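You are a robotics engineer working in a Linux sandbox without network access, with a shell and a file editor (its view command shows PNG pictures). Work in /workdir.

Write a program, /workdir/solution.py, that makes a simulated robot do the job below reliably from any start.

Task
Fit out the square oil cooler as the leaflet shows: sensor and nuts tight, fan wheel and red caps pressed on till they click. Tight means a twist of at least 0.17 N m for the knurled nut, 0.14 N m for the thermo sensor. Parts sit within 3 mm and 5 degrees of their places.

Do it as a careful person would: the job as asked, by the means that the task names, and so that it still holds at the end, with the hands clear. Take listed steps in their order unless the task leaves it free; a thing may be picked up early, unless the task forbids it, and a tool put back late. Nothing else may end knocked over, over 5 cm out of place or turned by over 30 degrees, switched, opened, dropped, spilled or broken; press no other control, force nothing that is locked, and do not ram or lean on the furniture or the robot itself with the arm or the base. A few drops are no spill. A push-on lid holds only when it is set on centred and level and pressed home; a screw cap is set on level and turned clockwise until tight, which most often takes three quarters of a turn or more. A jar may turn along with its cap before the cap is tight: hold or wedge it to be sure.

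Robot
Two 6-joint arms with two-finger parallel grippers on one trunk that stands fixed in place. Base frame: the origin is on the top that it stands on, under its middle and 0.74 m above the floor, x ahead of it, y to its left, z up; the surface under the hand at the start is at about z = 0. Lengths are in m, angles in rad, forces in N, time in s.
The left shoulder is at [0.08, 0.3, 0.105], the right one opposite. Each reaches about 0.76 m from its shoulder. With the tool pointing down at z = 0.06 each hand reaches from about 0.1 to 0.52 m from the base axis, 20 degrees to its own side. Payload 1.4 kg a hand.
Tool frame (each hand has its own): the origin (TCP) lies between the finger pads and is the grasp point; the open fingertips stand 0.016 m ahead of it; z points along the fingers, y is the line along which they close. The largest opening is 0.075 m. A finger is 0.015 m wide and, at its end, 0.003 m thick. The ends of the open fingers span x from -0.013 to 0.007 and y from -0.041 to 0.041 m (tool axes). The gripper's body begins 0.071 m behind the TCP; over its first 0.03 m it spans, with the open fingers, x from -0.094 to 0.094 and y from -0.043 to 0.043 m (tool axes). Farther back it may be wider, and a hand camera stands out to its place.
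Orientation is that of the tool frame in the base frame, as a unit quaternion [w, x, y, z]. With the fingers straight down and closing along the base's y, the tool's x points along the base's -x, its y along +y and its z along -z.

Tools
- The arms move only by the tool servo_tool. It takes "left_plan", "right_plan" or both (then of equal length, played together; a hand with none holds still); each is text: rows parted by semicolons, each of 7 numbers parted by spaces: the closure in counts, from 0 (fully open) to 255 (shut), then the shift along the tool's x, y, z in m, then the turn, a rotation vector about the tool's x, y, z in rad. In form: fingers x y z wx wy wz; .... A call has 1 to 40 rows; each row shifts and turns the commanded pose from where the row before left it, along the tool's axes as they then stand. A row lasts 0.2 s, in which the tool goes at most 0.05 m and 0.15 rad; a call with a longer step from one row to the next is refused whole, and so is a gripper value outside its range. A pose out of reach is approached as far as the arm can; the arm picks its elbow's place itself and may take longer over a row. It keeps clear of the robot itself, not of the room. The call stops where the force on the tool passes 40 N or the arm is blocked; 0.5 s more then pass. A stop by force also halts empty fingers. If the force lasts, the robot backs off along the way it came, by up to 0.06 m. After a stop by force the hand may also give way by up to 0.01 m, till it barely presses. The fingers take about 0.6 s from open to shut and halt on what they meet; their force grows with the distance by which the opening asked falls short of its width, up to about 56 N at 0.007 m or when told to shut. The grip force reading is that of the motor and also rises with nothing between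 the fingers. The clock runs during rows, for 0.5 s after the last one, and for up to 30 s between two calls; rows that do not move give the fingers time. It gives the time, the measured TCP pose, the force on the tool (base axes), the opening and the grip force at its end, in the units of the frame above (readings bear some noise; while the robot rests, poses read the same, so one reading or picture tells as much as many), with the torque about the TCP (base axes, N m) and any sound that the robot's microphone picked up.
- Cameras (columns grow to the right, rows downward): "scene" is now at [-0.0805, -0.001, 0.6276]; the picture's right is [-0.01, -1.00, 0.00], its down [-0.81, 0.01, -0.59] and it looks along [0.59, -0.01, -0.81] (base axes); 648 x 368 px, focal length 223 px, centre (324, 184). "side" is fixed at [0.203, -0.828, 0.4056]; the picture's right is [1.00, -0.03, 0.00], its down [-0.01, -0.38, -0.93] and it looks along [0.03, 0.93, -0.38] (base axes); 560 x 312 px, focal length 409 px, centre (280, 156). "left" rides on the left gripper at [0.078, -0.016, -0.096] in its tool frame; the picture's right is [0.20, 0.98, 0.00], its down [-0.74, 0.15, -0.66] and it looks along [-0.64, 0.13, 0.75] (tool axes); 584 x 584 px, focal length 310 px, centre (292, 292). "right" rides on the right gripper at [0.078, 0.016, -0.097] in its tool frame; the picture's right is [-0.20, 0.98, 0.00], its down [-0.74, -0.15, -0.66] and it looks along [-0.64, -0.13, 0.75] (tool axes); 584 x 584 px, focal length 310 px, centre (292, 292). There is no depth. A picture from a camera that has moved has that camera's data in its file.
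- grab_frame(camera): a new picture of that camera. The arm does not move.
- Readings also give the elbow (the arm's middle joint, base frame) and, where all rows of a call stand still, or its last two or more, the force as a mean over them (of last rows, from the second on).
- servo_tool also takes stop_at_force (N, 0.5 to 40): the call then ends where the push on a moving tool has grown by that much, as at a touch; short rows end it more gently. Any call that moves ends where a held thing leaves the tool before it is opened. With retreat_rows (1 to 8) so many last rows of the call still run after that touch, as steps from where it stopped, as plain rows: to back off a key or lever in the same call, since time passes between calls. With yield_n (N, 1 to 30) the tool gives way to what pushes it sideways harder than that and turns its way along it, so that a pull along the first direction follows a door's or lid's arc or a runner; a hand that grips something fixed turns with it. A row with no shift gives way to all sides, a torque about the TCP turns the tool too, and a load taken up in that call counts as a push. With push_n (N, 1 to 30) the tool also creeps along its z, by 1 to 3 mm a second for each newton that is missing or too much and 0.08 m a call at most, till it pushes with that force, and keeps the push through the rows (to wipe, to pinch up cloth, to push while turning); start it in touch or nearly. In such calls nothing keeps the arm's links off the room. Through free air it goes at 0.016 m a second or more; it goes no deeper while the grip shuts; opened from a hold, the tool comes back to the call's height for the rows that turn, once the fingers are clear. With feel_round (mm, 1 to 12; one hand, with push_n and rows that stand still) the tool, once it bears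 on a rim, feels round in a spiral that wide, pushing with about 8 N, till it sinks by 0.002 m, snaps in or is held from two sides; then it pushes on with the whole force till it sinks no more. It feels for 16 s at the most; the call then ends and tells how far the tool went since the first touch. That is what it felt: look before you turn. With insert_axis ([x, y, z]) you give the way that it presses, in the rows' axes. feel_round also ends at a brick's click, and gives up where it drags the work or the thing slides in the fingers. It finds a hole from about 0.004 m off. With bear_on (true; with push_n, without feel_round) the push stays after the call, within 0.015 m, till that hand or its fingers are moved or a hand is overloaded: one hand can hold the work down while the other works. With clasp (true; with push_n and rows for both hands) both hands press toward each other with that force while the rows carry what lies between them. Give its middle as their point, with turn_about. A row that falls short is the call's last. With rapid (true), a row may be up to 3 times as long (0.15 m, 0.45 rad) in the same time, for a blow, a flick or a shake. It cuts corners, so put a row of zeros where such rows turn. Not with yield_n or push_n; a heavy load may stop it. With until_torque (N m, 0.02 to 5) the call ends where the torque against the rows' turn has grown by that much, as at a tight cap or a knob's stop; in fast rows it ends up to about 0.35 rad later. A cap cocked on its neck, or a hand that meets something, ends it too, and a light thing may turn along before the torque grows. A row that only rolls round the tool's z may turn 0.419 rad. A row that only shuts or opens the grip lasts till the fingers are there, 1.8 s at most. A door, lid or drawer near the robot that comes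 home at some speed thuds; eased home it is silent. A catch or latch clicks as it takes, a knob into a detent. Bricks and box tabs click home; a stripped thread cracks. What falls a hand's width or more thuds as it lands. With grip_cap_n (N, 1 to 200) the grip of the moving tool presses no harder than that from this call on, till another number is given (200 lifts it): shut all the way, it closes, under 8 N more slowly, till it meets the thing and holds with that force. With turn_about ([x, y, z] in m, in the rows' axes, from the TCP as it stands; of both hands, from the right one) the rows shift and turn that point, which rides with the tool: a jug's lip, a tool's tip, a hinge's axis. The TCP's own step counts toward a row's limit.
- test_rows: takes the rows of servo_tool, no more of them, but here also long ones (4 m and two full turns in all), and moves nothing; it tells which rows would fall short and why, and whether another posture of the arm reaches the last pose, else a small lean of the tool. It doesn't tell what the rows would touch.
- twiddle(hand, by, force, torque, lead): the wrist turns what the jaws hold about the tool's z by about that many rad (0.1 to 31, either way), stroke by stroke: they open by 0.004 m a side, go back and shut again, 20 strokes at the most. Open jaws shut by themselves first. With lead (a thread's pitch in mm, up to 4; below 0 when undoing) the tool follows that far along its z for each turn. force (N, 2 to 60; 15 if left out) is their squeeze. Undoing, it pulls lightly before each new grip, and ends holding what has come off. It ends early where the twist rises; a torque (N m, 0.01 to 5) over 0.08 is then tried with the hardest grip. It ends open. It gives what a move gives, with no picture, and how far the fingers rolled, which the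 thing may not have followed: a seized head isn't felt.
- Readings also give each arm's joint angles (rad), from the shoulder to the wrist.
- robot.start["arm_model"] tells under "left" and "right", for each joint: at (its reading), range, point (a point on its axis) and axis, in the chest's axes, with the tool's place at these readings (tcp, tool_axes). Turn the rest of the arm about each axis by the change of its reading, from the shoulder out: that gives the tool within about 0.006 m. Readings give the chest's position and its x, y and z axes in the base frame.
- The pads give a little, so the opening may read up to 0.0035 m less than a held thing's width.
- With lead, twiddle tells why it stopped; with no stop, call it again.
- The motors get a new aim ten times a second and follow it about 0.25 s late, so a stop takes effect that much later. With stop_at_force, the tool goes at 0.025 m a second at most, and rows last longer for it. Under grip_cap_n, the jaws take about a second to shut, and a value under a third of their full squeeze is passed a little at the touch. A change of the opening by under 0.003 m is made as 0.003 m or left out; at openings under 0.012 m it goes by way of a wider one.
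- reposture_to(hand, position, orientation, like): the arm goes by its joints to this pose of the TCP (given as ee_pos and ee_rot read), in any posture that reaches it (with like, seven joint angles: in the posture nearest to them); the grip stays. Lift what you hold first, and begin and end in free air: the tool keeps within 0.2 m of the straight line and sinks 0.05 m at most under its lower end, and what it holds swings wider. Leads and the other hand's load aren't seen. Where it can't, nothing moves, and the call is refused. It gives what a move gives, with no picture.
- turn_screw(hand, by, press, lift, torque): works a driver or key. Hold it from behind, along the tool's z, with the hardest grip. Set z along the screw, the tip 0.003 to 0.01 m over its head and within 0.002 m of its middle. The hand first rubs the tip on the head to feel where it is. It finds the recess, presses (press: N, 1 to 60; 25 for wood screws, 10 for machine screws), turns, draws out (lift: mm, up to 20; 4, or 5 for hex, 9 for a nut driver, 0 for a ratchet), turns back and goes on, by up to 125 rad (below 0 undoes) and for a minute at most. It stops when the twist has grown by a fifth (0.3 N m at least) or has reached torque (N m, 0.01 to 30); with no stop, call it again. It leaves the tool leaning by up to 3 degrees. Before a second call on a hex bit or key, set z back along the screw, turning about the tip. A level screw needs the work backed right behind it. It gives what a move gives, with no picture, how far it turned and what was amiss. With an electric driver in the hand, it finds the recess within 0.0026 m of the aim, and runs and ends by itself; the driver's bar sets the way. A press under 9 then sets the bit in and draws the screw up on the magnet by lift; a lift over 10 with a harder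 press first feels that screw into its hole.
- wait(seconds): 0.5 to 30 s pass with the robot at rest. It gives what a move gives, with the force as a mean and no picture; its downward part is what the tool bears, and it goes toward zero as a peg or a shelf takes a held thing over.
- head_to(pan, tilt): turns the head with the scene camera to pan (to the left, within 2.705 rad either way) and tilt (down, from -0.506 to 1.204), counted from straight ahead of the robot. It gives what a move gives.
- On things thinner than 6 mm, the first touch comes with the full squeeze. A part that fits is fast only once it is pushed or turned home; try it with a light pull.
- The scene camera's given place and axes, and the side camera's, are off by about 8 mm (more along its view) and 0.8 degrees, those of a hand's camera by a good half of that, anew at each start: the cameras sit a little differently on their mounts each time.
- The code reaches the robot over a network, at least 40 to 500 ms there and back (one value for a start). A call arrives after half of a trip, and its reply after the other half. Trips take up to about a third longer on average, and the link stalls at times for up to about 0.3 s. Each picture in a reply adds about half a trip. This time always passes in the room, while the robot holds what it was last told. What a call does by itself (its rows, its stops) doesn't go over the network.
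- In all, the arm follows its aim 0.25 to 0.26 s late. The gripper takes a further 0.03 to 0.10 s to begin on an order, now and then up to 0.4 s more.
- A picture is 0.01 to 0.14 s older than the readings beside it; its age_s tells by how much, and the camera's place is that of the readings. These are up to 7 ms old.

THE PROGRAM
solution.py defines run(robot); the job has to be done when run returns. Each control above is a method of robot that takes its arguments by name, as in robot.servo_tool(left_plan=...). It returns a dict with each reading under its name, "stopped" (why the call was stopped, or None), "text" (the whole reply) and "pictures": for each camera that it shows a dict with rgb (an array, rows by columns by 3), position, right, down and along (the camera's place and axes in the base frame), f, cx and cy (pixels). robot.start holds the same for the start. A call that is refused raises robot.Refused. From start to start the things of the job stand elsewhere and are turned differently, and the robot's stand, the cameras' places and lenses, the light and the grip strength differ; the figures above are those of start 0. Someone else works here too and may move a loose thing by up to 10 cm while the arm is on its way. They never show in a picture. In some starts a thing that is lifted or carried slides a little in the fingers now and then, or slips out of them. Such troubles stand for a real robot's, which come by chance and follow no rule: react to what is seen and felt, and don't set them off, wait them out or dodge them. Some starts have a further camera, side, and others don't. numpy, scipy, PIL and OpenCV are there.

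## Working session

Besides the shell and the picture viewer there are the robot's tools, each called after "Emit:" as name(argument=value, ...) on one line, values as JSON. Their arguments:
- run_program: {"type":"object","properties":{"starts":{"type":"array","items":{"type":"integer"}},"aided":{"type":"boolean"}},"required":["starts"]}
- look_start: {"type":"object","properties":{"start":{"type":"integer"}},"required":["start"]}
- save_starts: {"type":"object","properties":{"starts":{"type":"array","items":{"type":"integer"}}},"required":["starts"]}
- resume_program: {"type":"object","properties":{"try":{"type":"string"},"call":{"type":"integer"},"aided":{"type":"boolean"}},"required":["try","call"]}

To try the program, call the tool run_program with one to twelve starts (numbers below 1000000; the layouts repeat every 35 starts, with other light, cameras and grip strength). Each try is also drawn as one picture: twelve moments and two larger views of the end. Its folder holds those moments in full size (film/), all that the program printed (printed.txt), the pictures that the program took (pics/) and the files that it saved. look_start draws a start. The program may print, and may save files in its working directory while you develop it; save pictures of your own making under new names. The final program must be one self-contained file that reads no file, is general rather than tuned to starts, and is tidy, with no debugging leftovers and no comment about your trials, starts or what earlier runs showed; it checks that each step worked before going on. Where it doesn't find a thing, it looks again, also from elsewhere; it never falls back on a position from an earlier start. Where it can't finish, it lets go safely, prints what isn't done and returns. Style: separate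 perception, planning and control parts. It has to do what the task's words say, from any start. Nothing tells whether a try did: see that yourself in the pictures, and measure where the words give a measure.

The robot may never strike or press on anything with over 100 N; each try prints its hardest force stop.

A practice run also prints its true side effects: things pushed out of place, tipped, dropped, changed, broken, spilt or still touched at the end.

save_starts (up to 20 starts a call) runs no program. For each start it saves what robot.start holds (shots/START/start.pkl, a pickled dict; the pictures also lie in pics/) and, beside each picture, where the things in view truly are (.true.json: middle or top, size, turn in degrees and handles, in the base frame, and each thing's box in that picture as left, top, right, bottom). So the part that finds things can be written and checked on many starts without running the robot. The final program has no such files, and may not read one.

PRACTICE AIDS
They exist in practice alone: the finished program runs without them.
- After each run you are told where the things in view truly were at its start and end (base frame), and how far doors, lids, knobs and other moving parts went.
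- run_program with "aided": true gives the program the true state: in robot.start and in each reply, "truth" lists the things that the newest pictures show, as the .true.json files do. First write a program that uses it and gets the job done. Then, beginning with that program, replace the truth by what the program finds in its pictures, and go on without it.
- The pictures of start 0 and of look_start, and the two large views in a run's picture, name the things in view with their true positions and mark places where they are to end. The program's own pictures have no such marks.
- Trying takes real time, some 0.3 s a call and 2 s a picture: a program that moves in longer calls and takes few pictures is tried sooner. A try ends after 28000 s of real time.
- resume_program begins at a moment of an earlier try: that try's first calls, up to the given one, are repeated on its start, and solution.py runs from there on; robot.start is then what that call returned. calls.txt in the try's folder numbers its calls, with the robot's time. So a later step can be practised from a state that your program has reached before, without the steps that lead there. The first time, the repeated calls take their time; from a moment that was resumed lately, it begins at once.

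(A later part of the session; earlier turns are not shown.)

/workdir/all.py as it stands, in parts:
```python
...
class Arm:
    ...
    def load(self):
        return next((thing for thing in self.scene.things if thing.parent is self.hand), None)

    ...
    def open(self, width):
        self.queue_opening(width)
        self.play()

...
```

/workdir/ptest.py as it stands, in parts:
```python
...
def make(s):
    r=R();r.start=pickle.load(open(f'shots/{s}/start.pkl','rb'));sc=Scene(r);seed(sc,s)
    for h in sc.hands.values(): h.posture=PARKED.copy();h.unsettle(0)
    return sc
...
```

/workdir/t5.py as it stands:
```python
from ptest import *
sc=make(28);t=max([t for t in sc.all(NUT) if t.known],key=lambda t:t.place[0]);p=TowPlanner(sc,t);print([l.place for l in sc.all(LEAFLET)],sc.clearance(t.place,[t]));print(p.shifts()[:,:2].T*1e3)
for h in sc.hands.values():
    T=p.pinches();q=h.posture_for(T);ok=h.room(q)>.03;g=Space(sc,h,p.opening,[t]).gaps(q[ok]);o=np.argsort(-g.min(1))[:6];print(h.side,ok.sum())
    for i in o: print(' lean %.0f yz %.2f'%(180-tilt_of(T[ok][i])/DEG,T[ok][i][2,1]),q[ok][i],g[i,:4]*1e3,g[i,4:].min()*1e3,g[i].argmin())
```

```bash
cd /workdir && ls runs | tail -8; cat lg.sh ctx.sh; cut -c1-220 runs/023_start26/out.txt | tail -60
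```

```text
022_start2
022_start25
022_start26
022_start28
023_start1
023_start26
023_start28
023_start63
#!/bin/bash
# lg.sh run from to  : compact log
sed -n "/$2/,/${3:-ZZZZ}/p" runs/$1/out.txt | sed -E 's/; the commanded.*//; s/ +/ /g; s/ servo//; s/, /,/g; s/\[ /[/g; s/\| tilt/t/; s/ yaw [-0-9.]+$//; s/.until_torque.:/T/; s/,.rapid.: True//; s/.grip_cap_n.:/G/; s/\((left|right) hand\)//; s/pic (l|r)[a-z]+ view/view/; s/ sup / /; s/share //' | sed -z 's/\n lag/ lag/g; s/\(view [0-9]*\)\n/\1/g' | cut -c1-${W:-170}
#!/bin/bash
# ctx.sh run pattern nth before [after] : compact log round the nth match
n=$(grep -n "$2" runs/$1/out.txt | sed -n "${3}p" | cut -d: -f1)
sed -n "$((n-$4)),$((n+${5:-0}))p" runs/$1/out.txt | grep -vE "${X:-^    (oil cooler|fan shroud|fan motor|fan guard) (ok|NO)}" | sed -E 's/; the commanded.*//; s/ +/ /g; s/ servo//; s/, /,/g; s/\[ /[/g; s/\| tilt/t/; s/ yaw [-0-9.]+$//; s/.until_torque.:/T/; s/,.rapid.: True//; s/.grip_cap_n.:/G/; s/\((left|right) hand\)//; s/pic (l|r)[a-z]+ view/view/; s/ sup / /; s/share //; s/\] \[[-0-9.,]+\] w/] w/; s/ t[0-9]+ / /' | sed -z 's/\n lag/ lag/g; s/\(view [0-9]*\)\n/\1/g' | cut -c1-${W:-170}
#7 t20 l servo 11  p [329.1 242.2 182.9] F [-0.5, 0.4, -0.5] [0.04, -0.02, -0.04] w 75.1 0.0 
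#8 pic left view 4
    fan guard ok sup 0.77 share 0.40 sur 1.4 d[-1.8 -2.1 -2.1] (261.9 164.3 0.0 | tilt -0.0 -0.0 yaw 0.8) true [262. 171.] z[ 0. 17.] tilt 0 yaw 91.0
    port cap ok sup 0.86 share 1.00 sur 1.2 d[-0.3  0.6 -0.4] (461.0 381.4 -0.0 | tilt -0.0 -0.0 yaw -0.0) true [458. 388.] z[ 0. 16.] tilt 0 yaw -32.0
    FOUND knurled nut (460.3 278.0 0.0 | tilt -0.0 0.0 yaw -0.0) true [458. 285.] z[ 0. 16.] tilt 0 yaw 180.0
    FOUND knurled nut (479.4 156.8 0.0 | tilt 0.0 -0.0 yaw 0.0) true [478. 165.] z[ 0. 16.] tilt 0 yaw 112.0
    FOUND knurled nut (407.1 281.4 0.0 | tilt 0.0 0.0 yaw 0.0) true [405. 288.] z[ 0. 16.] tilt 0 yaw -121.0
    FOUND knurled nut (416.9 134.1 0.0 | tilt -0.0 -0.0 yaw 0.0) true [416. 142.] z[ 0. 16.] tilt 0 yaw -105.0
    FOUND rubber spacer (344.4 287.2 -0.0 | tilt 0.0 0.0 yaw -0.0) true [343. 294.] z[ 0. 12.] tilt 0 yaw 125.0
    FOUND rubber spacer (617.9 123.5 -0.0 | tilt -0.0 0.0 yaw 0.0) true [613. 134.] z[ 0. 12.] tilt 0 yaw -144.0
    FOUND rubber spacer (473.7 468.3 -0.0 | tilt 0.0 0.0 yaw 0.0) true [470. 473.] z[ 0. 12.] tilt 0 yaw 108.0
LOOK_ABOUT ['scrap tray', 'burnt insulator', 'thermo sensor']
#9 t26 l servo 11  p [292.1 301.4 274.4] F [0.1, -0.7, -3.2] [-0.03, 0.0, 0.05] w 75.1 0.1 
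#10 t30 r servo 17  p [130.8  46.5 173.5] F [-1.7, -5.0, -3.5] [-0.01, -0.08, -0.02] w 75.1 0.2 
#11 pic right view 5
    fan guard ok sup 0.60 share 0.95 sur 0.8 d[-1.1  7.7  0.2] (261.1 166.0 0.0 | tilt -0.0 -0.0 yaw 0.7) true [262. 171.] z[ 0. 17.] tilt 0 yaw 91.0
    knurled nut ok sup 0.71 share 1.00 sur 1.7 d[-1.1  1.1  0. ] (405.6 283.0 0.0 | tilt -0.0 0.0 yaw 0.0) true [405. 288.] z[ 0. 16.] tilt 0 yaw -121.0
    knurled nut ok sup 0.72 share 0.37 sur 1.1 d[-0.4  0.2 -0.3] (415.1 135.7 -0.0 | tilt -0.0 -0.0 yaw 0.0) true [416. 142.] z[ 0. 16.] tilt 0 yaw -105.0
    rubber spacer ok sup 0.54 share 1.00 sur 0.8 d[0.1 0.3 0.2] (343.1 288.6 0.0 | tilt 0.0 0.0 yaw -0.0) true [343. 294.] z[ 0. 12.] tilt 0 yaw 125.0
    FOUND thermo sensor (392.9 377.0 -0.0 | tilt 0.0 0.0 yaw -30.9) true [393. 384.] z[ 0. 35.] tilt 0 yaw -135.0
LOOK_ABOUT ['scrap tray', 'burnt insulator', 'rubber spacer']
#12 t36 r servo 17  p [ 292.7 -299.4  274. ] F [0.7, 0.2, 2.3] [0.02, 0.06, -0.04] w 75.1 0.0 
#13 t40 l servo 15  p [333.4 606.8 173.9] F [-1.8, -1.5, -0.4] [0.01, 0.02, -0.02] w 75.1 0.0 
#14 pic left view 6
    bench ok sup 0.89 share 0.29 sur 1.8 d[-5.2  0.8  3.8] (3.6 956.3 0.0 | tilt 0.0 -0.0 yaw -0.2) 
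    fan shroud ok sup 0.62 share 0.87 sur 1.1 d[-5.7 -2.4  1.4] (196.1 771.3 -0.0 | tilt -0.0 -0.0 yaw 12.6) true [192. 779.] z[ 0. 60.] tilt 0 yaw -77.0
    fan wheel ok sup 0.74 share 0.72 sur 1.0 d[ 0.7 -0.8  0.7] (622.8 811.5 -0.0 | tilt -0.0 -0.0 yaw 18.1) true [620. 821.] z[ 0. 24.] tilt 0 yaw 7.0
    fan motor ok sup 0.72 share 1.00 sur 3.4 d[ 0.   0.4 -0.3] (464.5 646.5 0.0 | tilt 0.0 0.0 yaw -0.0) true [461. 655.] z[ 0. 40.] tilt 0 yaw -106.0
    port cap ok sup 0.82 share 0.92 sur 1.6 d[-0.9  0.1  0. ] (461.3 729.2 0.0 | tilt -0.0 -0.0 yaw 0.0) true [457. 738.] z[ 0. 16.] tilt 0 yaw -23.0
    FOUND rubber spacer (495.6 551.8 -0.0 | tilt 0.0 -0.0 yaw 0.0) true [492. 561.] z[ 0. 12.] tilt 0 yaw -111.0
UNKNOWN ['scrap tray', 'burnt insulator']
TOW fan wheel (623.1 811.7 -0.0 | tilt -0.0 -0.0 yaw 18.1)
#15 t50 l servo 31  p [539.5 802.7  37.6] F [1.4, 2.0, 1.3] [-0.07, 0.07, 0.05] w 15.7 0.0 
#16 pic left view 7
    fan wheel ok sup 0.64 share 0.82 sur 2.0 d[4.7 3.6 7.2] (624.2 811.3 -0.0 | tilt -0.0 -0.0 yaw 18.1) true [620. 821.] z[ 0. 24.] tilt 0 yaw 7.0
    port cap ok sup 0.68 share 0.38 sur 1.2 d[-0.2 -0.5  0.3] (462.4 728.7 0.0 | tilt -0.0 -0.0 yaw 0.0) true [457. 738.] z[ 0. 16.] tilt 0 yaw -23.0
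#17 t52 l servo 9  p [543.6 802.1  12.1] F [-0.7, -0.2, 1.7] [-0.03, 0.05, 0.01] w 15.7 0.0 
   lag [-0.7  1.1 -1.3]
#18 t54 l servo 8  p [564.1 807.8  12.6] F [-4.6, -5.6, -0.2] [0.06, -0.05, -0.05] w 15.7 0.0 
   lag [ 2.5 -2.1  3.1]
#19 t55 l servo 1  p [564.1 808.9  12.1] F [-4.3, -4.9, 0.1] [0.04, -0.01, -0.01] w 15.7 0.0 
   lag [ 2.8 -0.7  3.7]
#20 t56 l servo 1  p [563.5 809.1  12.1] F [-2.0, -2.3, 1.6] [0.02, -0.02, -0.01] w 15.5 0.0 
   lag [ 2.2 -0.5  3.7]
#21 t57 l servo 1  p [562.6 810.1  11.9] F [-4.9, -4.9, 0.8] [0.07, -0.04, 0.0] w 15.7 0.1 
   lag [1.4 0.5 3.6]
#22 t58 l servo 1 {'grip_cap_n': 20} p [574.1 818.9  41.8] F [5.2, 5.9, 2.1] [-0.07, -0.36, -0.04] w 1.8 45.9 
#23 t63 l servo 21  p [491.4 805.3  33.9] F [3.9, 4.1, 0.9] [-0.03, -0.21, 0.09] w 3.2 18.8 ['the left forearm leant on something, up to 5 N']
   lag [ 8.7  6.4 22. ]
#24 t64 l servo 1  p [486.4 801.4  23.4] F [3.7, 3.8, 1.0] [0.04, -0.04, 0.0] w 16.4 0.0 ['the left forearm leant on something, up to 8 N']
#25 t66 l servo 6  p [468.1 796.2  28.3] F [5.9, 7.2, 1.0] [-0.04, 0.0, 0.04] w 16.4 0.1 ['the left forearm leant on something, up to 16 N']
   lag [ 3.4  6.8 13.1]
#26 t67 l servo 3  p [463.6 788.2  21.4] F [3.0, 4.7, -1.6] [0.04, -0.07, 0.04] w 16.4 0.0 ['the left forearm leant on something, up to 11 N']
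   lag [ -0.7  -0.9 -14. ]
#27 pic left view 8
    FALLFIND fan wheel (561.3 798.0 0.4 | tilt -0.4 -0.3 yaw 4.6) [561. 798.  12.] T1 True true [549. 813.] z[ 0. 24.] tilt 0 yaw -5.0 cpu 0.4
EXAMINE fan wheel (561.3 798.0 0.4 | tilt -0.4 -0.3 yaw 4.6)
#28 t73 l servo 23  p [482.3 749.6  96.3] F [0.9, 1.3, 0.2] [0.02, -0.07, -0.03] w 74.5 0.1 
#29 pic left view 9
    FALLFIND fan wheel (563.6 797.1 0.8 | tilt -0.3 -0.2 yaw 5.0) [564. 797.  13.] T0 True true [549. 813.] z[ 0. 24.] tilt 0 yaw -5.0 cpu 0.2
```

```bash
cd /workdir && python3 -c "import lib" && python3 t5.py; cat ptest.py | head -70; cat ptest.out | tail -45
```

```text
[array([0.54, 0.3 , 0.  ]), array([ 0.5 , -0.36,  0.  ])] 0.03900000000000009
[[-79.32 -79.32 -73.91 -73.91 -54.53 -63.47 -54.53 -48.7  -50.81 -50.81 -30.61 -43.63]
 [-10.44  10.44 -30.61  30.61  -7.18 -48.7    7.18 -63.47 -21.05  21.05 -73.91 -33.48]]
left 504
 lean 61 yz -0.46 [-0.47  1.06 -0.59  0.11  0.49 -0.87] [  0.48 331.31 241.32 328.1 ] -1.0263323783874512 23
 lean 55 yz 0.43 [-0.42  1.08 -0.68  0.22 -0.    0.55] [ -0.1  348.05 237.63 279.41] -3.0984561890363693 15
 lean 59 yz -0.45 [-0.47  1.08 -0.66  0.2   0.48 -0.88] [  0.7  332.19 239.65 294.65] -3.6735981702804565 23
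 lean 63 yz -0.47 [-0.47  1.05 -0.53  0.03  0.51 -0.85] [ -3.91 330.69 242.63 357.64] 1.0025948286056519 0
 lean 57 yz -0.17 [-0.44  1.1  -0.73  0.24  0.31 -0.43] [ -3.99 340.67 237.88 259.58] -5.6001171469688416 23
 lean 55 yz 0.00 [-0.42  1.12 -0.77  0.28  0.14 -0.11] [ -3.49 348.97 236.35 235.41] -6.391711533069611 23
right 212
 lean 57 yz 0.44 [ 0.5   1.34 -1.17  0.42 -0.18  0.68] [  0.92 319.1  232.73  44.38] 11.474354192614555 0
 lean 57 yz 0.44 [ 0.46  1.36 -1.21  0.43 -0.    0.57] [  0.92 336.66 232.28  24.52] 18.70056614279747 0
 lean 59 yz 0.45 [ 0.5   1.25 -0.97  0.27 -0.18  0.68] [  0.7  318.7  236.63 138.09] 11.53564266860485 0
 lean 59 yz 0.45 [ 0.46  1.26 -0.99  0.27 -0.    0.57] [  0.7  336.26 236.49 129.89] 19.455332309007645 0
 lean 59 yz 0.45 [ 0.42  1.37 -1.2   0.39  0.18  0.46] [  0.7  354.2  233.61  24.66] 13.281624764204025 0
 lean 61 yz 0.46 [ 0.5   1.21 -0.85  0.17 -0.19  0.67] [  0.48 318.74 238.96 196.05] 11.552719399333 0
"""plans the whole job on every layout, kinematically"""
import os;os.environ['OMP_NUM_THREADS']=os.environ['OPENBLAS_NUM_THREADS']='1'
from dev2 import *
from multiprocessing import Pool
class R: pass
def make(s):
    r=R();r.start=pickle.load(open(f'shots/{s}/start.pkl','rb'));sc=Scene(r);seed(sc,s)
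    for h in sc.hands.values(): h.posture=PARKED.copy();h.unsettle(0)
    return sc
def go(sc,h,T,w):
    q=h.posture_for(T);h.width=w;way=Space(sc,h,w).route(h.posture,q);h.posture=q;h.unsettle(0);return len(way)
def one(s):
    sc=make(s);out=[];t0=time.time()
    for seat in leaflet_seats(sc):
        loose=[t for t in sc.all(seat.kind) if t.parent is sc.base and t.known]
        if not loose: out.append('?');continue
        t=min(loose,key=lambda t:stretch(sc,t));txt=seat.kind.name.split()[1][:2];hold=HOLDS[t.kind]
        try:
            for _ in range(4):
                p=MovePlanner(sc,t,seat);m=p.plan();txt+='%s%d'%(m.hand.side[0].upper(),180.5-tilt_of(m.grip)/DEG);h=m.hand
                go(sc,h,drawn_back(t.frame()@m.grip,p.clear+HOVER,SLOPES[p.taking_ease(h,(t.frame()@m.grip)[None]).argmax()]),hold.opening)
                t.put(h,inverse(m.grip),flat_spread(0,0));m=MovePlanner(sc,t,seat).plan()
                go(sc,h,raised(m.seat.frame()@m.attitude,m.seat.entry+HOVER)@m.grip,hold.width)
                t.put(m.seat.host,upright(*m.seat.place,yaw_of(m.attitude)),flat_spread(0,0))
                if m.seat is seat: break
            else: txt+=' LOOP'
            seat.thing=t
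            if t.kind in PITCHES: w=plan_swing(sc,seat);txt+='/%d'%((w.first-w.last)/DEG/10+.5)
        except Setback as e:
            txt+=' FAIL(%s %s)'%(str(e)[:16],np.round(t.place[:2],2));t.put(seat.host,pose(seat.place),flat_spread(0,0))
            for h in sc.hands.values(): h.posture=PARKED.copy()
        out.append(txt)
    return '%d %.0fs '%(s,time.time()-t0)+' '.join(x for x in out if re.search(r'[LR].*[LR]|[LR](2[5-9]|[3-5]\d)|FAIL|LOOP|/\d$|\?',x))
if __name__=='__main__':
    for l in Pool(2).imap(one,eval(sys.argv[1]) if sys.argv[1:] else range(35)): print(l)
0 16s guR25 nuR0L10/24
1 21s spR30L15 nuR0L10/20 nuR0L10/23
2 60s spR0L10 spR0L10 spR20L10 whL30L5 nuR25L10/23
3 23s spR5L10 spR20L10 whL35L5 nuR10L10/19
4 30s spR5L10 spR5L10 spR30R10 nuR40R10/18
5 50s spR25L10 whL30L5 nuR0L15/14 nuR15L10/24 nuR0L10/23 nuR20L10/23
6 37s seR30L5/16 spR0L10 spR5L15 nuR5L10/21 nuR0L10/23 nuR25L15/15
7 78s seR45L0/13 whL55L5 nuR20L10/24 nuR35L10/24
8 30s spR0L10 spR0L10 spR40L10 nuR10L10/23
9 28s spR49L10 spR25L10 whL35L5 nuR25L10/20
10 40s seR20L0/14 spR5L10 spR10L10 nuR0L10/23 nuR0L10/23 nuR0L10/18
11 89s caL20L5 spL25 spR5L10 spR10L10 spR5L10 nuL20/8 nuR51L10/23
12 32s spR0L10 spR0L10 whL25L5 nuR0L10/24 nuR5L10/23 nuR45L10/19
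13 39s spR35L10 nuR10L10/23
14 34s spR47R15 spR0L15 spR35L15 nuR0L10/24 nuR30L15/16
15 34s spR30L10 spR5L10 nuR5L10/23 nuR25L10/18
16 54s spR10L10 spR0L10 nuR5L10/19
17 38s spR5L10 spR0L10 spR5L10 whL25L5 nuR10L10/23 nuR0L10/23 nuR25L10/20
18 110s seR5L0/14 spR0L10 spR0L10 spR10L20 nuR10L10/24 nuR0L10/18 nuR0L20/13
19 50s seR47L5/21 spR0L10 spR5L10 whL30L5 nuR25L10/24
20 24s seR5L5/13 spR10L10 spR10L10 nuR0L10/23
21 51s spR45L15 nuR0L10/23 nuR0L10/23 nuR35L15/14
22 41s spR5L10 spR10L15 nuR35L10/23 nuR25L15/15
23 59s spR0L10 spR0L10 spR40L10 nuR5L10/24 nuR15L15/17
24 25s nuR5L15/23
25 85s spR0L10 spR45L15 nuR10L10/23 nuR49L15/17
26 33s caL30L5 spL25L15 wh FAIL(there is no way  [0.62 0.82])
27 63s spR5L10 nuR45L10/23 nuR20L10/23
28 32s whL40L5 nuR0L10/23 nu FAIL(there is no way  [0.7  0.04])
29 64s seR53L10/13 whL25L5 nuR47L10/19 nuR25L10/19
30 76s spR30L10 whL49L5
31 215s spR0L20 spR0L10 spR5L10 nuR10L15/12 nuR10L10/23
32 71s spR5L10 spR20L15 nuR0L10/21 nuR0L10/23 nuR0L15/15
33 42s seR15L0/20 nuR5L10/20
34 93s spR0L10 spR20L10 whL25L5 nuR0L10/23 nuR10L10/24 nuR35L10/23
```

```bash
cd /workdir && ls runs/023_start26 runs/023_start26/film runs/023_start26/pics | head -60; grep -n "oil cooler" runs/023_start26/out.txt | head -3; cat dev3.py; cat mont.py | head -20
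```

```text
runs/023_start26:
calls.pkl
calls.txt
film
film.png
out.txt
pics
printed.txt
solution.py
start.pkl
views.pkl

runs/023_start26/film:
00_0s.png
01_0s.png
02_8s.png
03_15s.png
04_15s.png
05_20s.png
06_36s.png
07_49s.png
08_55s.png
09_63s.png
10_73s.png
11_73s.png

runs/023_start26/pics:
000_left.json
000_left.png
000_right.json
000_right.png
000_scene.json
000_scene.png
000_side.json
000_side.png
001_scene.json
001_scene.png
002_left.json
002_left.png
003_right.json
003_right.png
008_scene.json
008_scene.png
011_left.json
011_left.png
015_right.json
015_right.png
019_left.json
019_left.png
022_left.json
022_left.png
035_left.json
035_left.png
038_left.json
038_left.png
16:    FOUND oil cooler (245.6 522.7 0.0 | tilt 0.0 -0.0 yaw -179.5) true [244. 529.] z[  0. 138.] tilt 0 yaw -179.0
"""runs the program (src/*.py) with logging"""
from dev2 import *
import builtins
def logged(robot,M=lib,patch=None,main=None,cap=5400):
    log=Log(robot);log.Refused=robot.Refused;log.cap=cap;hook(log,M)
    def wrap_(cls,name,desc):
        f=getattr(cls,name)
        def g(self,*a,**k):
            log.say(name.upper(),desc(self,*a,**k));return f(self,*a,**k)
        setattr(cls,name,g)
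    J=M.Job;ini=J.__init__
    def init(self,r): ini(self,r);log.arms={a.side:a for a in self.arms.values()};log.job=self
    J.__init__=init
    wrap_(J,'take',lambda s,t,seat:t.kind.name+' '+fmt(t.frame())+' real %d cpu %d'%(time.time()-log.t0,time.process_time()))
    wrap_(J,'look_about',lambda s,*a:[t.kind.name for t in s.scene.things if not t.known][:3])
    wrap_(J,'examine',lambda s,t:t.kind.name+' '+fmt(t.frame()))
    wrap_(J,'tow',lambda s,t:t.kind.name+' '+fmt(t.frame()))
    wrap_(J,'leave_on_seat',lambda s,arm,seat,t:fmt(seat.offset(arm.load)))
    sl=M.Arm.slack
    def slack(s,p): r=sl(s,p);log.say('SLACK %.1f'%(r/MM));return r
    M.Arm.slack=slack
    wrap_(J,'press',lambda s,seat:seat.kind.name)
    pl=M.MovePlanner.plan
    def plan(self,*a,**k):
        t=time.process_time();m=pl(self,*a,**k);m.score and log.say('PLAN',m.hand.side,'score %.2f lean %.0f'%(m.score,180-tilt_of(m.grip)/DEG),'seat' if m.seat.entry else 'RELAY',np.round(m.seat.place*1e3),'cpu %.1f'%(time.process_time()-t));return m
    M.MovePlanner.plan=plan
    ps=M.plan_swing
    def ps2(*a):
        w=ps(*a);log.say('SWING',w.hand.side,'lean %.0f arc %.0f'%(w.lean/DEG,(w.first-w.last)/DEG));return w
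    M.plan_swing=ps2
    gl=M.Arm.glide
    def glide(self,*a,**k):
        r=gl(self,*a,**k);log.say('   lag',np.round(self.lag()*1e3,1));return r
    M.Arm.glide=glide
    ds=M.Finder.discover
    def discover(self,*a,**k):
        b=set(self.scene.known());r=ds(self,*a,**k)
        for t in self.scene.known():
            if t not in b: log.say('    FOUND',t.kind.name,fmt(t.frame()),tfmt(true_of(log,t)))
        return r
    M.Finder.discover=discover
    ff=M.FallFinder.find
    def find(self):
        t=time.process_time();ff(self);x=self.thing;log.say('    FALLFIND',x.kind.name,*([fmt(x.frame()),np.round(x.middle*1e3),'T%.0f'%(tilt_of(x.frame())/DEG),x.glimpsed] if x.known else ['none']),tfmt(true_of(log,x)),'cpu %.1f'%(time.process_time()-t))
    M.FallFinder.find=find
    def pr(*a): log.say('PRINT',*a);builtins.print(*a)
    M.print=pr
    if patch: patch(M,log)
    try: (main or M.run)(log)
    except DevCap: print('DEV CAP')
    finally: log.save()
import sys,cv2,numpy as np
def mont(files,cols=3,scale=1.0,rot=False,crop=None,out='v/a.png',label=True):
    ims=[]
    for f in files:
        im=cv2.imread(f) if isinstance(f,str) else f
        if crop: im=im[crop[1]:crop[3],crop[0]:crop[2]]
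        if rot: im=im[::-1,::-1]
        im=cv2.resize(np.ascontiguousarray(im),None,fx=scale,fy=scale,interpolation=cv2.INTER_CUBIC if scale>=1 else cv2.INTER_AREA)
        if label and isinstance(f,str): cv2.putText(im,f.split('/')[-1][:-4],(2,12),0,.45,(0,255,255),1)
        ims.append(im)
    h=max(i.shape[0] for i in ims);w=max(i.shape[1] for i in ims)
    ims=[np.pad(i,((0,h-i.shape[0]),(0,w-i.shape[1]),(0,0))) for i in ims]
    cols=min(cols,len(ims))
    while len(ims)%cols: ims.append(np.zeros_like(ims[0]))
    cv2.imwrite(out,np.vstack([np.hstack(ims[i:i+cols]) for i in range(0,len(ims),cols)]))
if __name__=='__main__':
    import argparse
    p=argparse.ArgumentParser();p.add_argument('f',nargs='+');p.add_argument('-c',type=int,default=3);p.add_argument('-s',type=float,default=1);p.add_argument('-r',action='store_true');p.add_argument('-k');p.add_argument('-o',default='v/a.png')
    a=p.parse_args();mont(a.f,a.c,a.s,a.r,[int(v) for v in a.k.split(',')] if a.k else None,a.o)
```

```bash
cd /workdir && cat src/c_models.py
```

```text
# ======================================================================================
# Perception: models of the things (sizes in mm, origins in the middle of their feet)
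# ======================================================================================

def tube(radius, low, high, bore=0.0, at=(0, 0), gap=2.0, **edges):
    return Tube(*mm(*at, radius, low, high, bore), edges, gap * MM)


def chain(points, shade=0, gap=4.0, closed=False):
    points = mm(*points, *points[:closed])
    return [Line(a, b, shade, gap * MM) for a, b in zip(points, points[1:])]


def box_corners(x, y, z):
    return mm(*itertools.product(x, y, z))


CORNERS = [(72, 72), (-72, 72), (-72, -72), (72, -72)]
PORTS = [(114, -40), (-114, -40)]
SENSOR_BOSS = (114, 40)


def cooler_marks():
    """What tells the cooler's two ends apart."""
    label = [(-129.2, 9.8, 46), (-98.9, 9.8, 46), (-98.9, 60.1, 46), (-129.2, 60.1, 46)]
    out = chain(label, 0, 3, True) + [tube(12.7, 46, 55.4, 7.25, SENSOR_BOSS, t=0, h=-1, f=0)]
    for port in PORTS:
        out += [tube(8.75, 51.7, 64, 6.15, port, t=0, h=-1, s=0), tube(15, 46, 51.7, 0, port, t=0, f=0)]
    return out


def cooler_solids():
    out = [Rod(mm(-84, y, 43.7), mm(84, y, 43.7), 1.5 * MM, 1, 7 * MM) for y in np.linspace(-60, 60, 10)]
    for corner in CORNERS:
        out += [tube(2.85, 45, 122, at=corner, gap=3, s=0), tube(2.85, 122, 136.5, at=corner, gap=1.5, s=0)]
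    for side in (1, -1):
        out += chain([(side * 136.7, -80, 44.8), (side * 136.7, 80, 44.8)])
        out += chain([(86, side * 84.4, 44.9), (-86, side * 84.4, 44.9)])
        out += chain([(side * 87.8, -side * 60, 45.5), (side * 87.8, side * 60, 45.5)], -1, 2)
        for end in (1, -1):
            out += chain([(end * 94, side * 83.6, 44.8), (end * 132, side * 83.6, 44.8)])
    return out + cooler_marks() + [Block(box_corners((-136, 136), (-83, 83), (0, 41)))]


def shroud_solids():
    out = [tube(69.9, 0, 60, 66.9, gap=4, t=0, h=0, f=-1, i=1, s=-1),
           tube(27.85, 0, 14, 25.3, t=0, h=0, f=-1), tube(25.3, 0, 5)]
    for corner in CORNERS:
        spoke = upright(yaw=np.arctan2(corner[1], corner[0]))
        out += [tube(8.74, 0.6, 59.7, 3.61, corner, t=0, h=-1, s=-1, f=-1),
                Block(apply(spoke, box_corners((69, 93), (-2, 2), (0, 60)))),
                Rod(*apply(spoke, mm((30, 0, 3.2), (64, 0, 3.2))), 4.3 * MM, -1, 3 * MM)]
    return out


def guard_solids():
    out = [tube(18.6, 0, 16.7, t=0, s=-1, f=-1)] + [Hoop(*mm(28.9 + 10 * ring, 2.5, 1.05)) for ring in range(5)]
    for corner in CORNERS:
        spoke = upright(yaw=np.arctan2(corner[1], corner[0]))
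        out += [tube(7.75, 0.4, 3.8, 3.65, corner, t=0, h=0, f=0),
                Rod(*apply(spoke, mm((20, 0, 3.3), (94, 0, 3.3))), 1.0 * MM)]
    return out


def wheel_solids():
    out = [tube(20.9, 12.3, 23.6, t=0, s=0, f=0), tube(20.9, 0, 12.3)]
    blade = np.array([(17.1, -9.6, 3.3), (58.6, -19.5, 3.3), (63.3, -0.6, 8.7), (59, 18.6, 14.1), (18.9, 1.9, 14.1)])
    for turn in turned(2, np.arange(7) * 2 * np.pi / 7):
        corners = apply(turn, blade)
        out += chain(corners) + [Block(mm(*corners, *(corners - UP)))]
    return out


def motor_solids():
    return [tube(24, 0.8, 25.8, t=0, s=0, f=0), tube(24, 14.9, 21.4, t=1, f=-1), tube(3.95, 26, 39.3, s=0, t=0)]


def sensor_solids():
    foot, top = ([apply(turn, (0, 13.5, z)) for turn in turned(2, np.arange(6) * np.pi / 3)] for z in (8, 20.1))
    out = chain(foot, 0, 2, True) + chain(top, 0, 2, True) + [Block(mm(*foot, *top))]
    out += [line for edge in zip(foot, top) for line in chain(edge, 0, 2)]
    return out + [tube(8.85, 20.1, 27.6, t=0, s=-1, f=-1), tube(6.8, 0.6, 8, s=0, f=0)]


def finger_outline(width):
    edge = np.array([(5.4, 24.2, -50), (5.6, 16.5, -32), (5.6, 8.5, -13), (5.5, 6.1, 0), (4.9, 3.8, 16),
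                     (4.9, 0.8, 16), (-6.3, 0.8, 15), (-18.1, 0.8, 2), (-30.6, 1.6, -12), (-52.4, 3.05, -36)])
    edge[:, 1] += width / 2 / MM
    return chain(edge, -1, 2.5) + chain(edge[::-1] * (1, -1, 1), -1, 2.5)


def gripper_blocks(width):
    """What the gripper hides from its own camera."""
    sections = ((17, -7, 5), (-13, -33, 10), (-62, -82, 32))
    rings = [box_corners((back, 7), (0, thick), (z,)) + (0, width / 2, 0) for z, back, thick in sections]
    fingers = [Block(np.vstack(pair) * (1, side, 1)) for pair in zip(rings, rings[1:]) for side in (1, -1)]
    return fingers + [Block(box_corners((-90, 0), (-50, 50), (-120, -62)))]


@dataclass
class Bulk:
    """The room that a thing takes up: a box whose upright edges are rounded. It may lean ahead."""
    middle: np.ndarray
    half: np.ndarray
    rounding: float
    lean: float = 0.0

    def distance(self, points):
        """Measured level; under zero within its rounding."""
        return norm(np.maximum(np.abs(points - self.middle) - self.half, 0)[..., :2]) - self.rounding


def post(radius, high, at=(0, 0)):
    return Bulk(mm(*at, high / 2), mm(0, 0, high / 2), radius * MM)


def crate(x, y, z):
    ends = mm(x, y, z)
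    return Bulk(ends.mean(1), np.ptp(ends, axis=1) / 2, 0.0)


def wreath(count, radius, z, size):
    """Balls (x, y, z, radius) in a ring."""
    angles = (np.arange(count) + 0.5) * 2 * np.pi / count
    return [(radius * np.cos(angle), radius * np.sin(angle), z, size) for angle in angles]


@dataclass(eq=False)
class Kind:
    name: str
    count: int
    radius: float
    height: float
    folds: int              # how often it looks the same in one turn; 0 where it is round
    solids: list
    bulks: list = None      # it as an obstacle
    balls: list = None      # it as a load
    roughness: float = 0.15  # by how much its outline may be wrong
    clarity: float = 1.0    # how much of its outline shows as edges, compared with other things
    rests: tuple = ()       # how else it can lie: its tilt in degrees and the height of its middle

    def __post_init__(self):
        size = min(self.radius, self.height / 2)
        self.bulks = self.bulks or [post(self.radius, self.height)]
        self.balls = mm(*(self.balls or wreath(4, self.radius - size, size, size)))
        self.radius, self.height, self.roughness = mm(self.radius, self.height, self.roughness)
        self.middle = UP * self.height / 2
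        self.rests = [pose(mm(0, 0, lift)) @ turned(1, tilt * DEG) @ pose(-self.middle) for tilt, lift in self.rests]


COOLER = Kind("oil cooler", 1, 150, 138, 1, cooler_solids(),
              [crate((-138, 138), (-86, 86), (0, 46)), post(12.7, 55.4, SENSOR_BOSS)]
              + [post(3, 138, corner) for corner in CORNERS] + [post(9, 64, port) for port in PORTS])
SHROUD = Kind("fan shroud", 1, 110, 60, 4, shroud_solids(),
              [post(9, 60, corner) for corner in CORNERS] + [post(28, 14)]
              + [post(4, 60, at[:2]) for at in wreath(32, 68.5, 0, 0) + wreath(4, 82, 0, 0)],
              wreath(12, 55, 15, 15) + wreath(4, 102, 9, 9) + wreath(4, 102, 51, 9) + wreath(4, 20, 15, 15))
GUARD = Kind("fan guard", 1, 109, 17, 4, guard_solids(),
             [post(18.6, 17), post(70, 4)] + [post(8, 4, corner) for corner in CORNERS],
             wreath(20, 62, 5, 5) + wreath(12, 38, 5, 5) + wreath(4, 102, 7, 7) + wreath(4, 82, 5, 5), clarity=0.85)
WHEEL = Kind("fan wheel", 1, 62.5, 24, 7, wheel_solids(), [post(21, 24), post(63, 14)],
             wreath(16, 55, 7, 7) + wreath(8, 30, 7, 7))
MOTOR = Kind("fan motor", 1, 24, 40, 0, motor_solids(), [post(24, 26), post(4, 40)],
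             rests=((90, 24), (145, 18.7)))
SENSOR = Kind("thermo sensor", 1, 13.3, 35, 6, sensor_solids(), rests=((90, 11.7), (58, 15)))
CAP = Kind("port cap", 2, 13, 16, 0, [tube(12.9, 0.3, 15.5, t=0, s=0, f=0), tube(10.35, 0.3, 0.3, f=1)],
           rests=((90, 13), (180, 8)))
SPACER = Kind("rubber spacer", 4, 10, 12, 0, [tube(9.95, 0.5, 11.5, 3.45, t=0, h=0, s=-1, f=-1, i=0)],
              rests=((90, 10),))
NUT = Kind("knurled nut", 4, 12, 16, 0,
           [tube(12, 5.1, 15.6, 3.15, t=0, h=-1, s=0, f=0), tube(6.8, 0.3, 5.1, 4.6, t=0, s=0, f=0),
            tube(3.35, 0.8, 0.8, f=1)], rests=((90, 12), (180, 8), (45, 10.5)))
PARTS = [COOLER, SHROUD, GUARD, WHEEL, MOTOR, SENSOR, CAP, NUT, SPACER]

# What stands about. The bench's origin lies on its left edge, under a shelf; a leaflet's in
# the middle of its lower edge. The right end of the bench is taken up by another job.
BENCH_TOP = crate((-62, 731), (-1030, 0), (0, 0))
OTHER_JOB = (150, 500), (-1400, -1045), (0, 130)
BENCH = Kind("bench", 1, 1500, 0, 1,
             chain([(-62, -1200, 0), (-62, 0, 0), (731, 0, 0), (731, -250, 0)], -1, 15)
             + chain([(600, 45, 205), (97, 45, 205), (97, 295, 205)], 0, 15)
             + chain([(600, 45, 187), (97, 45, 187)], 0, 15) + [Block(box_corners(*OTHER_JOB))],
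             [crate((85, 740), (35, 600), (0, 600)), crate((735, 800), (-2000, 600), (0, 900)), crate(*OTHER_JOB)],
             roughness=6)
LEAFLET = Kind("leaflet", 2, 260, 265, 1,
               chain([(0, 210, 3), (0, -210, 3), (148, -210, 265), (148, 210, 265)], 1, 15, True)
               + [Block(mm(*[(x, y, z) for y in (-210, 210) for x, z in ((0, 0), (149, 264), (190, 0))]))],
               [Bulk(mm(75, 0, 132), mm(7, 213, 156), 0.0, 29.5 * DEG), crate((-8, 190), (-212, 212), (0, 3))],
               roughness=2)
TRAY = Kind("scrap tray", 1, 82, 26, 2,
            chain([(60, 53, 25), (-60, 53, 25), (-60, -53, 25), (60, -53, 25)], 0, 8, True)
            + [Block(box_corners((-59, 59), (-52, 52), (0, 24)))], [crate((-63, 63), (-56, 56), (0, 27))], roughness=3)
INSULATOR = Kind("burnt insulator", 1, 14, 32, 0,
                 [tube(14, 0.3, 10, t=0, s=-1, f=-1), tube(10.3, 10, 31.7, 7.6, t=0, h=-1, s=-1)], roughness=1)
CLUTTER = [TRAY, INSULATOR]
KINDS = sorted([BENCH, LEAFLET] + CLUTTER + PARTS, key=lambda kind: -kind.radius)
```

```bash
cd /workdir && python3 mont.py runs/023_start26/film/07_49s.png runs/023_start26/film/08_55s.png runs/023_start26/film/09_63s.png runs/023_start26/film/10_73s.png -c 2 -s 1
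```

```text
(no output)
```

View /workdir/v/a.png

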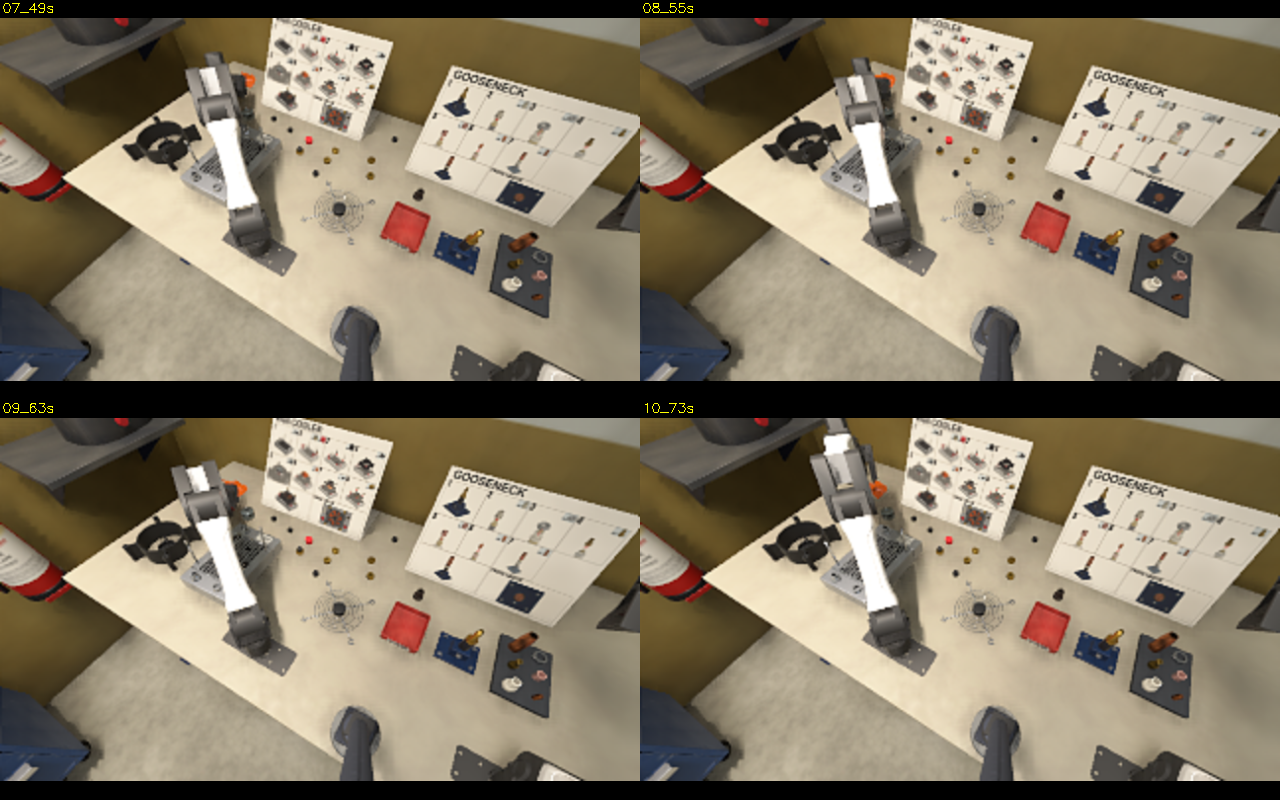

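```bash
cd /workdir && sed -n 1,200p dev2.py | cut -c1-260; cat > t6.py <<'E'
from ptest import *
sc=make(26);calls=pickle.load(open('runs/023_start26/calls.pkl','rb'));h=sc.hands['left']
print(type(calls),len(calls),calls[15].keys() if isinstance(calls[15],dict) else [type(x) for x in calls[15]])
E
python3 t6.py
```

```text
"""development harness: logging robot wrapper, truth seeding"""
import sys,pickle,re,os,time,json,glob
sys.path.insert(0,'/workdir')
import lib
from lib import *
NAMES={'square oil cooler':COOLER,**{k.name:k for k in PARTS+CLUTTER}}
class DevCap(BaseException): pass
class Log:
    def __init__(s,robot):
        s.robot=robot;s.start=robot.start;s.f=open('out.txt','w');s.n=0;s.views=[];s.scene=None;s.truth=robot.start.get('truth');s.t0=time.time();s.arms={};s.last=robot.start;s.calls=[]
    def say(s,*a): print(*a,file=s.f,flush=True)
    def __getattr__(s,name):
        def call(**k):
            if time.time()-s.t0>s.cap: raise DevCap()
            r=getattr(s.robot,name)(**k);s.n+=1
            if r.get('truth'): s.truth=r['truth']
            s.calls.append((s.n,name,k,{a:b for a,b in r.items() if a not in('pictures','truth')},{h:a.aim for h,a in s.arms.items()}))
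            if name=='grab_frame' and 'heard' in r['text']: s.say('HEARD',r['text'])
            if name=='grab_frame': s.say(f'#{s.n} pic {k["camera"]} view',len(s.views));s.pic=r['pictures'][k['camera']];s.reply={a:b for a,b in {**getattr(s,'last'),**r}.items() if a not in('pictures','truth')};return r
            s.last=r;h=k.get('hand') or ('right' if 'right_plan' in k else 'left')
            known=('time','left_','right_','chest','head','left joints','right joints','stops so')
            extra=[l for l in r['text'].split('\n') if not l.startswith(known)]
            o={a:(round(b,3) if isinstance(b,float) else b) for a,b in k.items() if not a.endswith('plan') and a!='hand'}
            s.say(f'#{s.n} t{r["time"]:.0f}',h[0],name[:5],k.get(h+'_plan','').count(';')+1,o or '','p',np.round(np.array(r[h+'_ee_pos'])*1e3,1),'F',r[h+'_wrist_force'],r[h+'_ft_torque'],'w',round(r[h+'_width']*1e3,1),r[h+'_grip_force'],extra or '')
            return r
        return call
    def save(s): pickle.dump(s.calls,open('calls.pkl','wb'));pickle.dump(s.start,open('start.pkl','wb'));pickle.dump(s.views,open('views.pkl','wb'));print('calls',s.n,'views',len(s.views),'real s',round(time.time()-s.t0))
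def fmt(T):
    return '(%.1f %.1f %.1f | tilt %.1f %.1f yaw %.1f)'%(*T[:3,3]/MM,T[0,2]/DEG,T[1,2]/DEG,yaw_of(T)/DEG)
def true_of(log,thing,place=None):
    place=thing.place if place is None else place
    c=[t for t in log.truth or [] if NAMES.get(t['name']) is thing.kind]
    if not c: return None
    return min(c,key=lambda t:norm(np.array(t['centre'])-place))
def tfmt(t): return t and 'true %s z%s tilt %s yaw %s'%(np.array(t['centre'][:2])*1e3,np.array(t['foot_top_z'])*1e3,t['tilt'],t['yaw'])
def hook(log,M=lib):
    if not hasattr(M,'_orig'): M._orig=(M.Scene.look,M.View.match,M.View.locate)
    look,match,locate=M._orig
    def look2(self,name):
        v=look(self,name)
        v.rec=dict(reply=log.reply,n=log.n,name=name,pic=log.pic,cam=v.camera.frame(),fits=[],truth=log.truth,hands={h:(H.posture,H.width,H.frame()) for h,H in self.hands.items()},things=[(t.kind.name,t.frame()) for t in self.things if t.known]);log.views.appe
    def match2(self,thing,*a,**k):
        g=thing.frame(self.camera);d=thing.doubt(self.camera);f=match(self,thing,*a,**k);self.last=f
        if hasattr(self,'rec'): self.rec['fits'].append(dict(kind=thing.kind.name,guess=g,cov=d,frame=f.frame,support=f.support,share=f.share,held=isinstance(thing.parent,M.Hand),tool=inverse(self.camera.local),others=[(t.kind.name,t.frame(self.camera)) for t 
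        return f
    def locate2(self,thing,*a,**k):
        self.last=None;g=thing.frame(self.camera);ok=locate(self,thing,*a,**k);f=self.last
        if f is not None and f.share>0: log.say('    %s %s sup %.2f share %.2f sur %.1f d%s'%(thing.kind.name,'ok' if ok else 'NO',f.support,f.share,f.surprise,np.round(to_twist(inverse(g)@thing.frame(self.camera))[:3]/MM,1)),fmt(thing.frame()),tfmt(true_of(lo
        if hasattr(self,'rec'): self.rec['cam']=self.camera.frame()
        return ok
    M.Scene.look,M.View.match,M.View.locate=look2,match2,locate2
def start_no(): return int(re.search(r'start(\d+)',os.getcwd()).group(1))
YL=dict(enumerate(np.array([55,55,65,75,55,65,60,75,65,75,65,65,65,70,60,65,55,65,55,75,55,55,60,65,55,65,95,70,75,75,75,60,60,65,65])/100))
def seed(scene,s):
    T={}
    for f in glob.glob(f'/workdir/shots/{s%35}/pics/*.true.json'):
        for t in json.load(open(f))['things']: T[(t['name'],tuple(t['centre']))]=t
    for t in T.values():
        k=NAMES.get(t['name'])
        if k: [x for x in scene.all(k) if not x.known][0].put(scene.base,upright(*t['centre'][:2],0,(t['yaw']+13*(k is WHEEL))*DEG),flat_spread(1*MM,1*DEG if k.folds else 1e-4))
    y=YL.get(s%35,.55)
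    scene.all(BENCH)[0].put(scene.base,upright(-.05*(s%35 in(14,27)),y),flat_spread(0,0))
    for l,(x,dy) in zip(scene.all(LEAFLET),json.load(open('/workdir/leaf.json'))[str(s%35)]): l.put(scene.base,upright(x,y+dy),flat_spread(0,0))
def begin(robot,seeded=True):
    log=Log(robot);hook(log);scene=Scene(log);arms={h:Arm(log,scene,h) for h in BASES}
    if seeded: seed(scene,start_no())
    for h,H in scene.hands.items(): log.say('calib',h,scene.calibrate(H,Picture(robot.start['pictures'][h])))
    return log,scene,arms
<class 'list'> 29 [<class 'int'>, <class 'str'>, <class 'dict'>, <class 'dict'>, <class 'dict'>]
```

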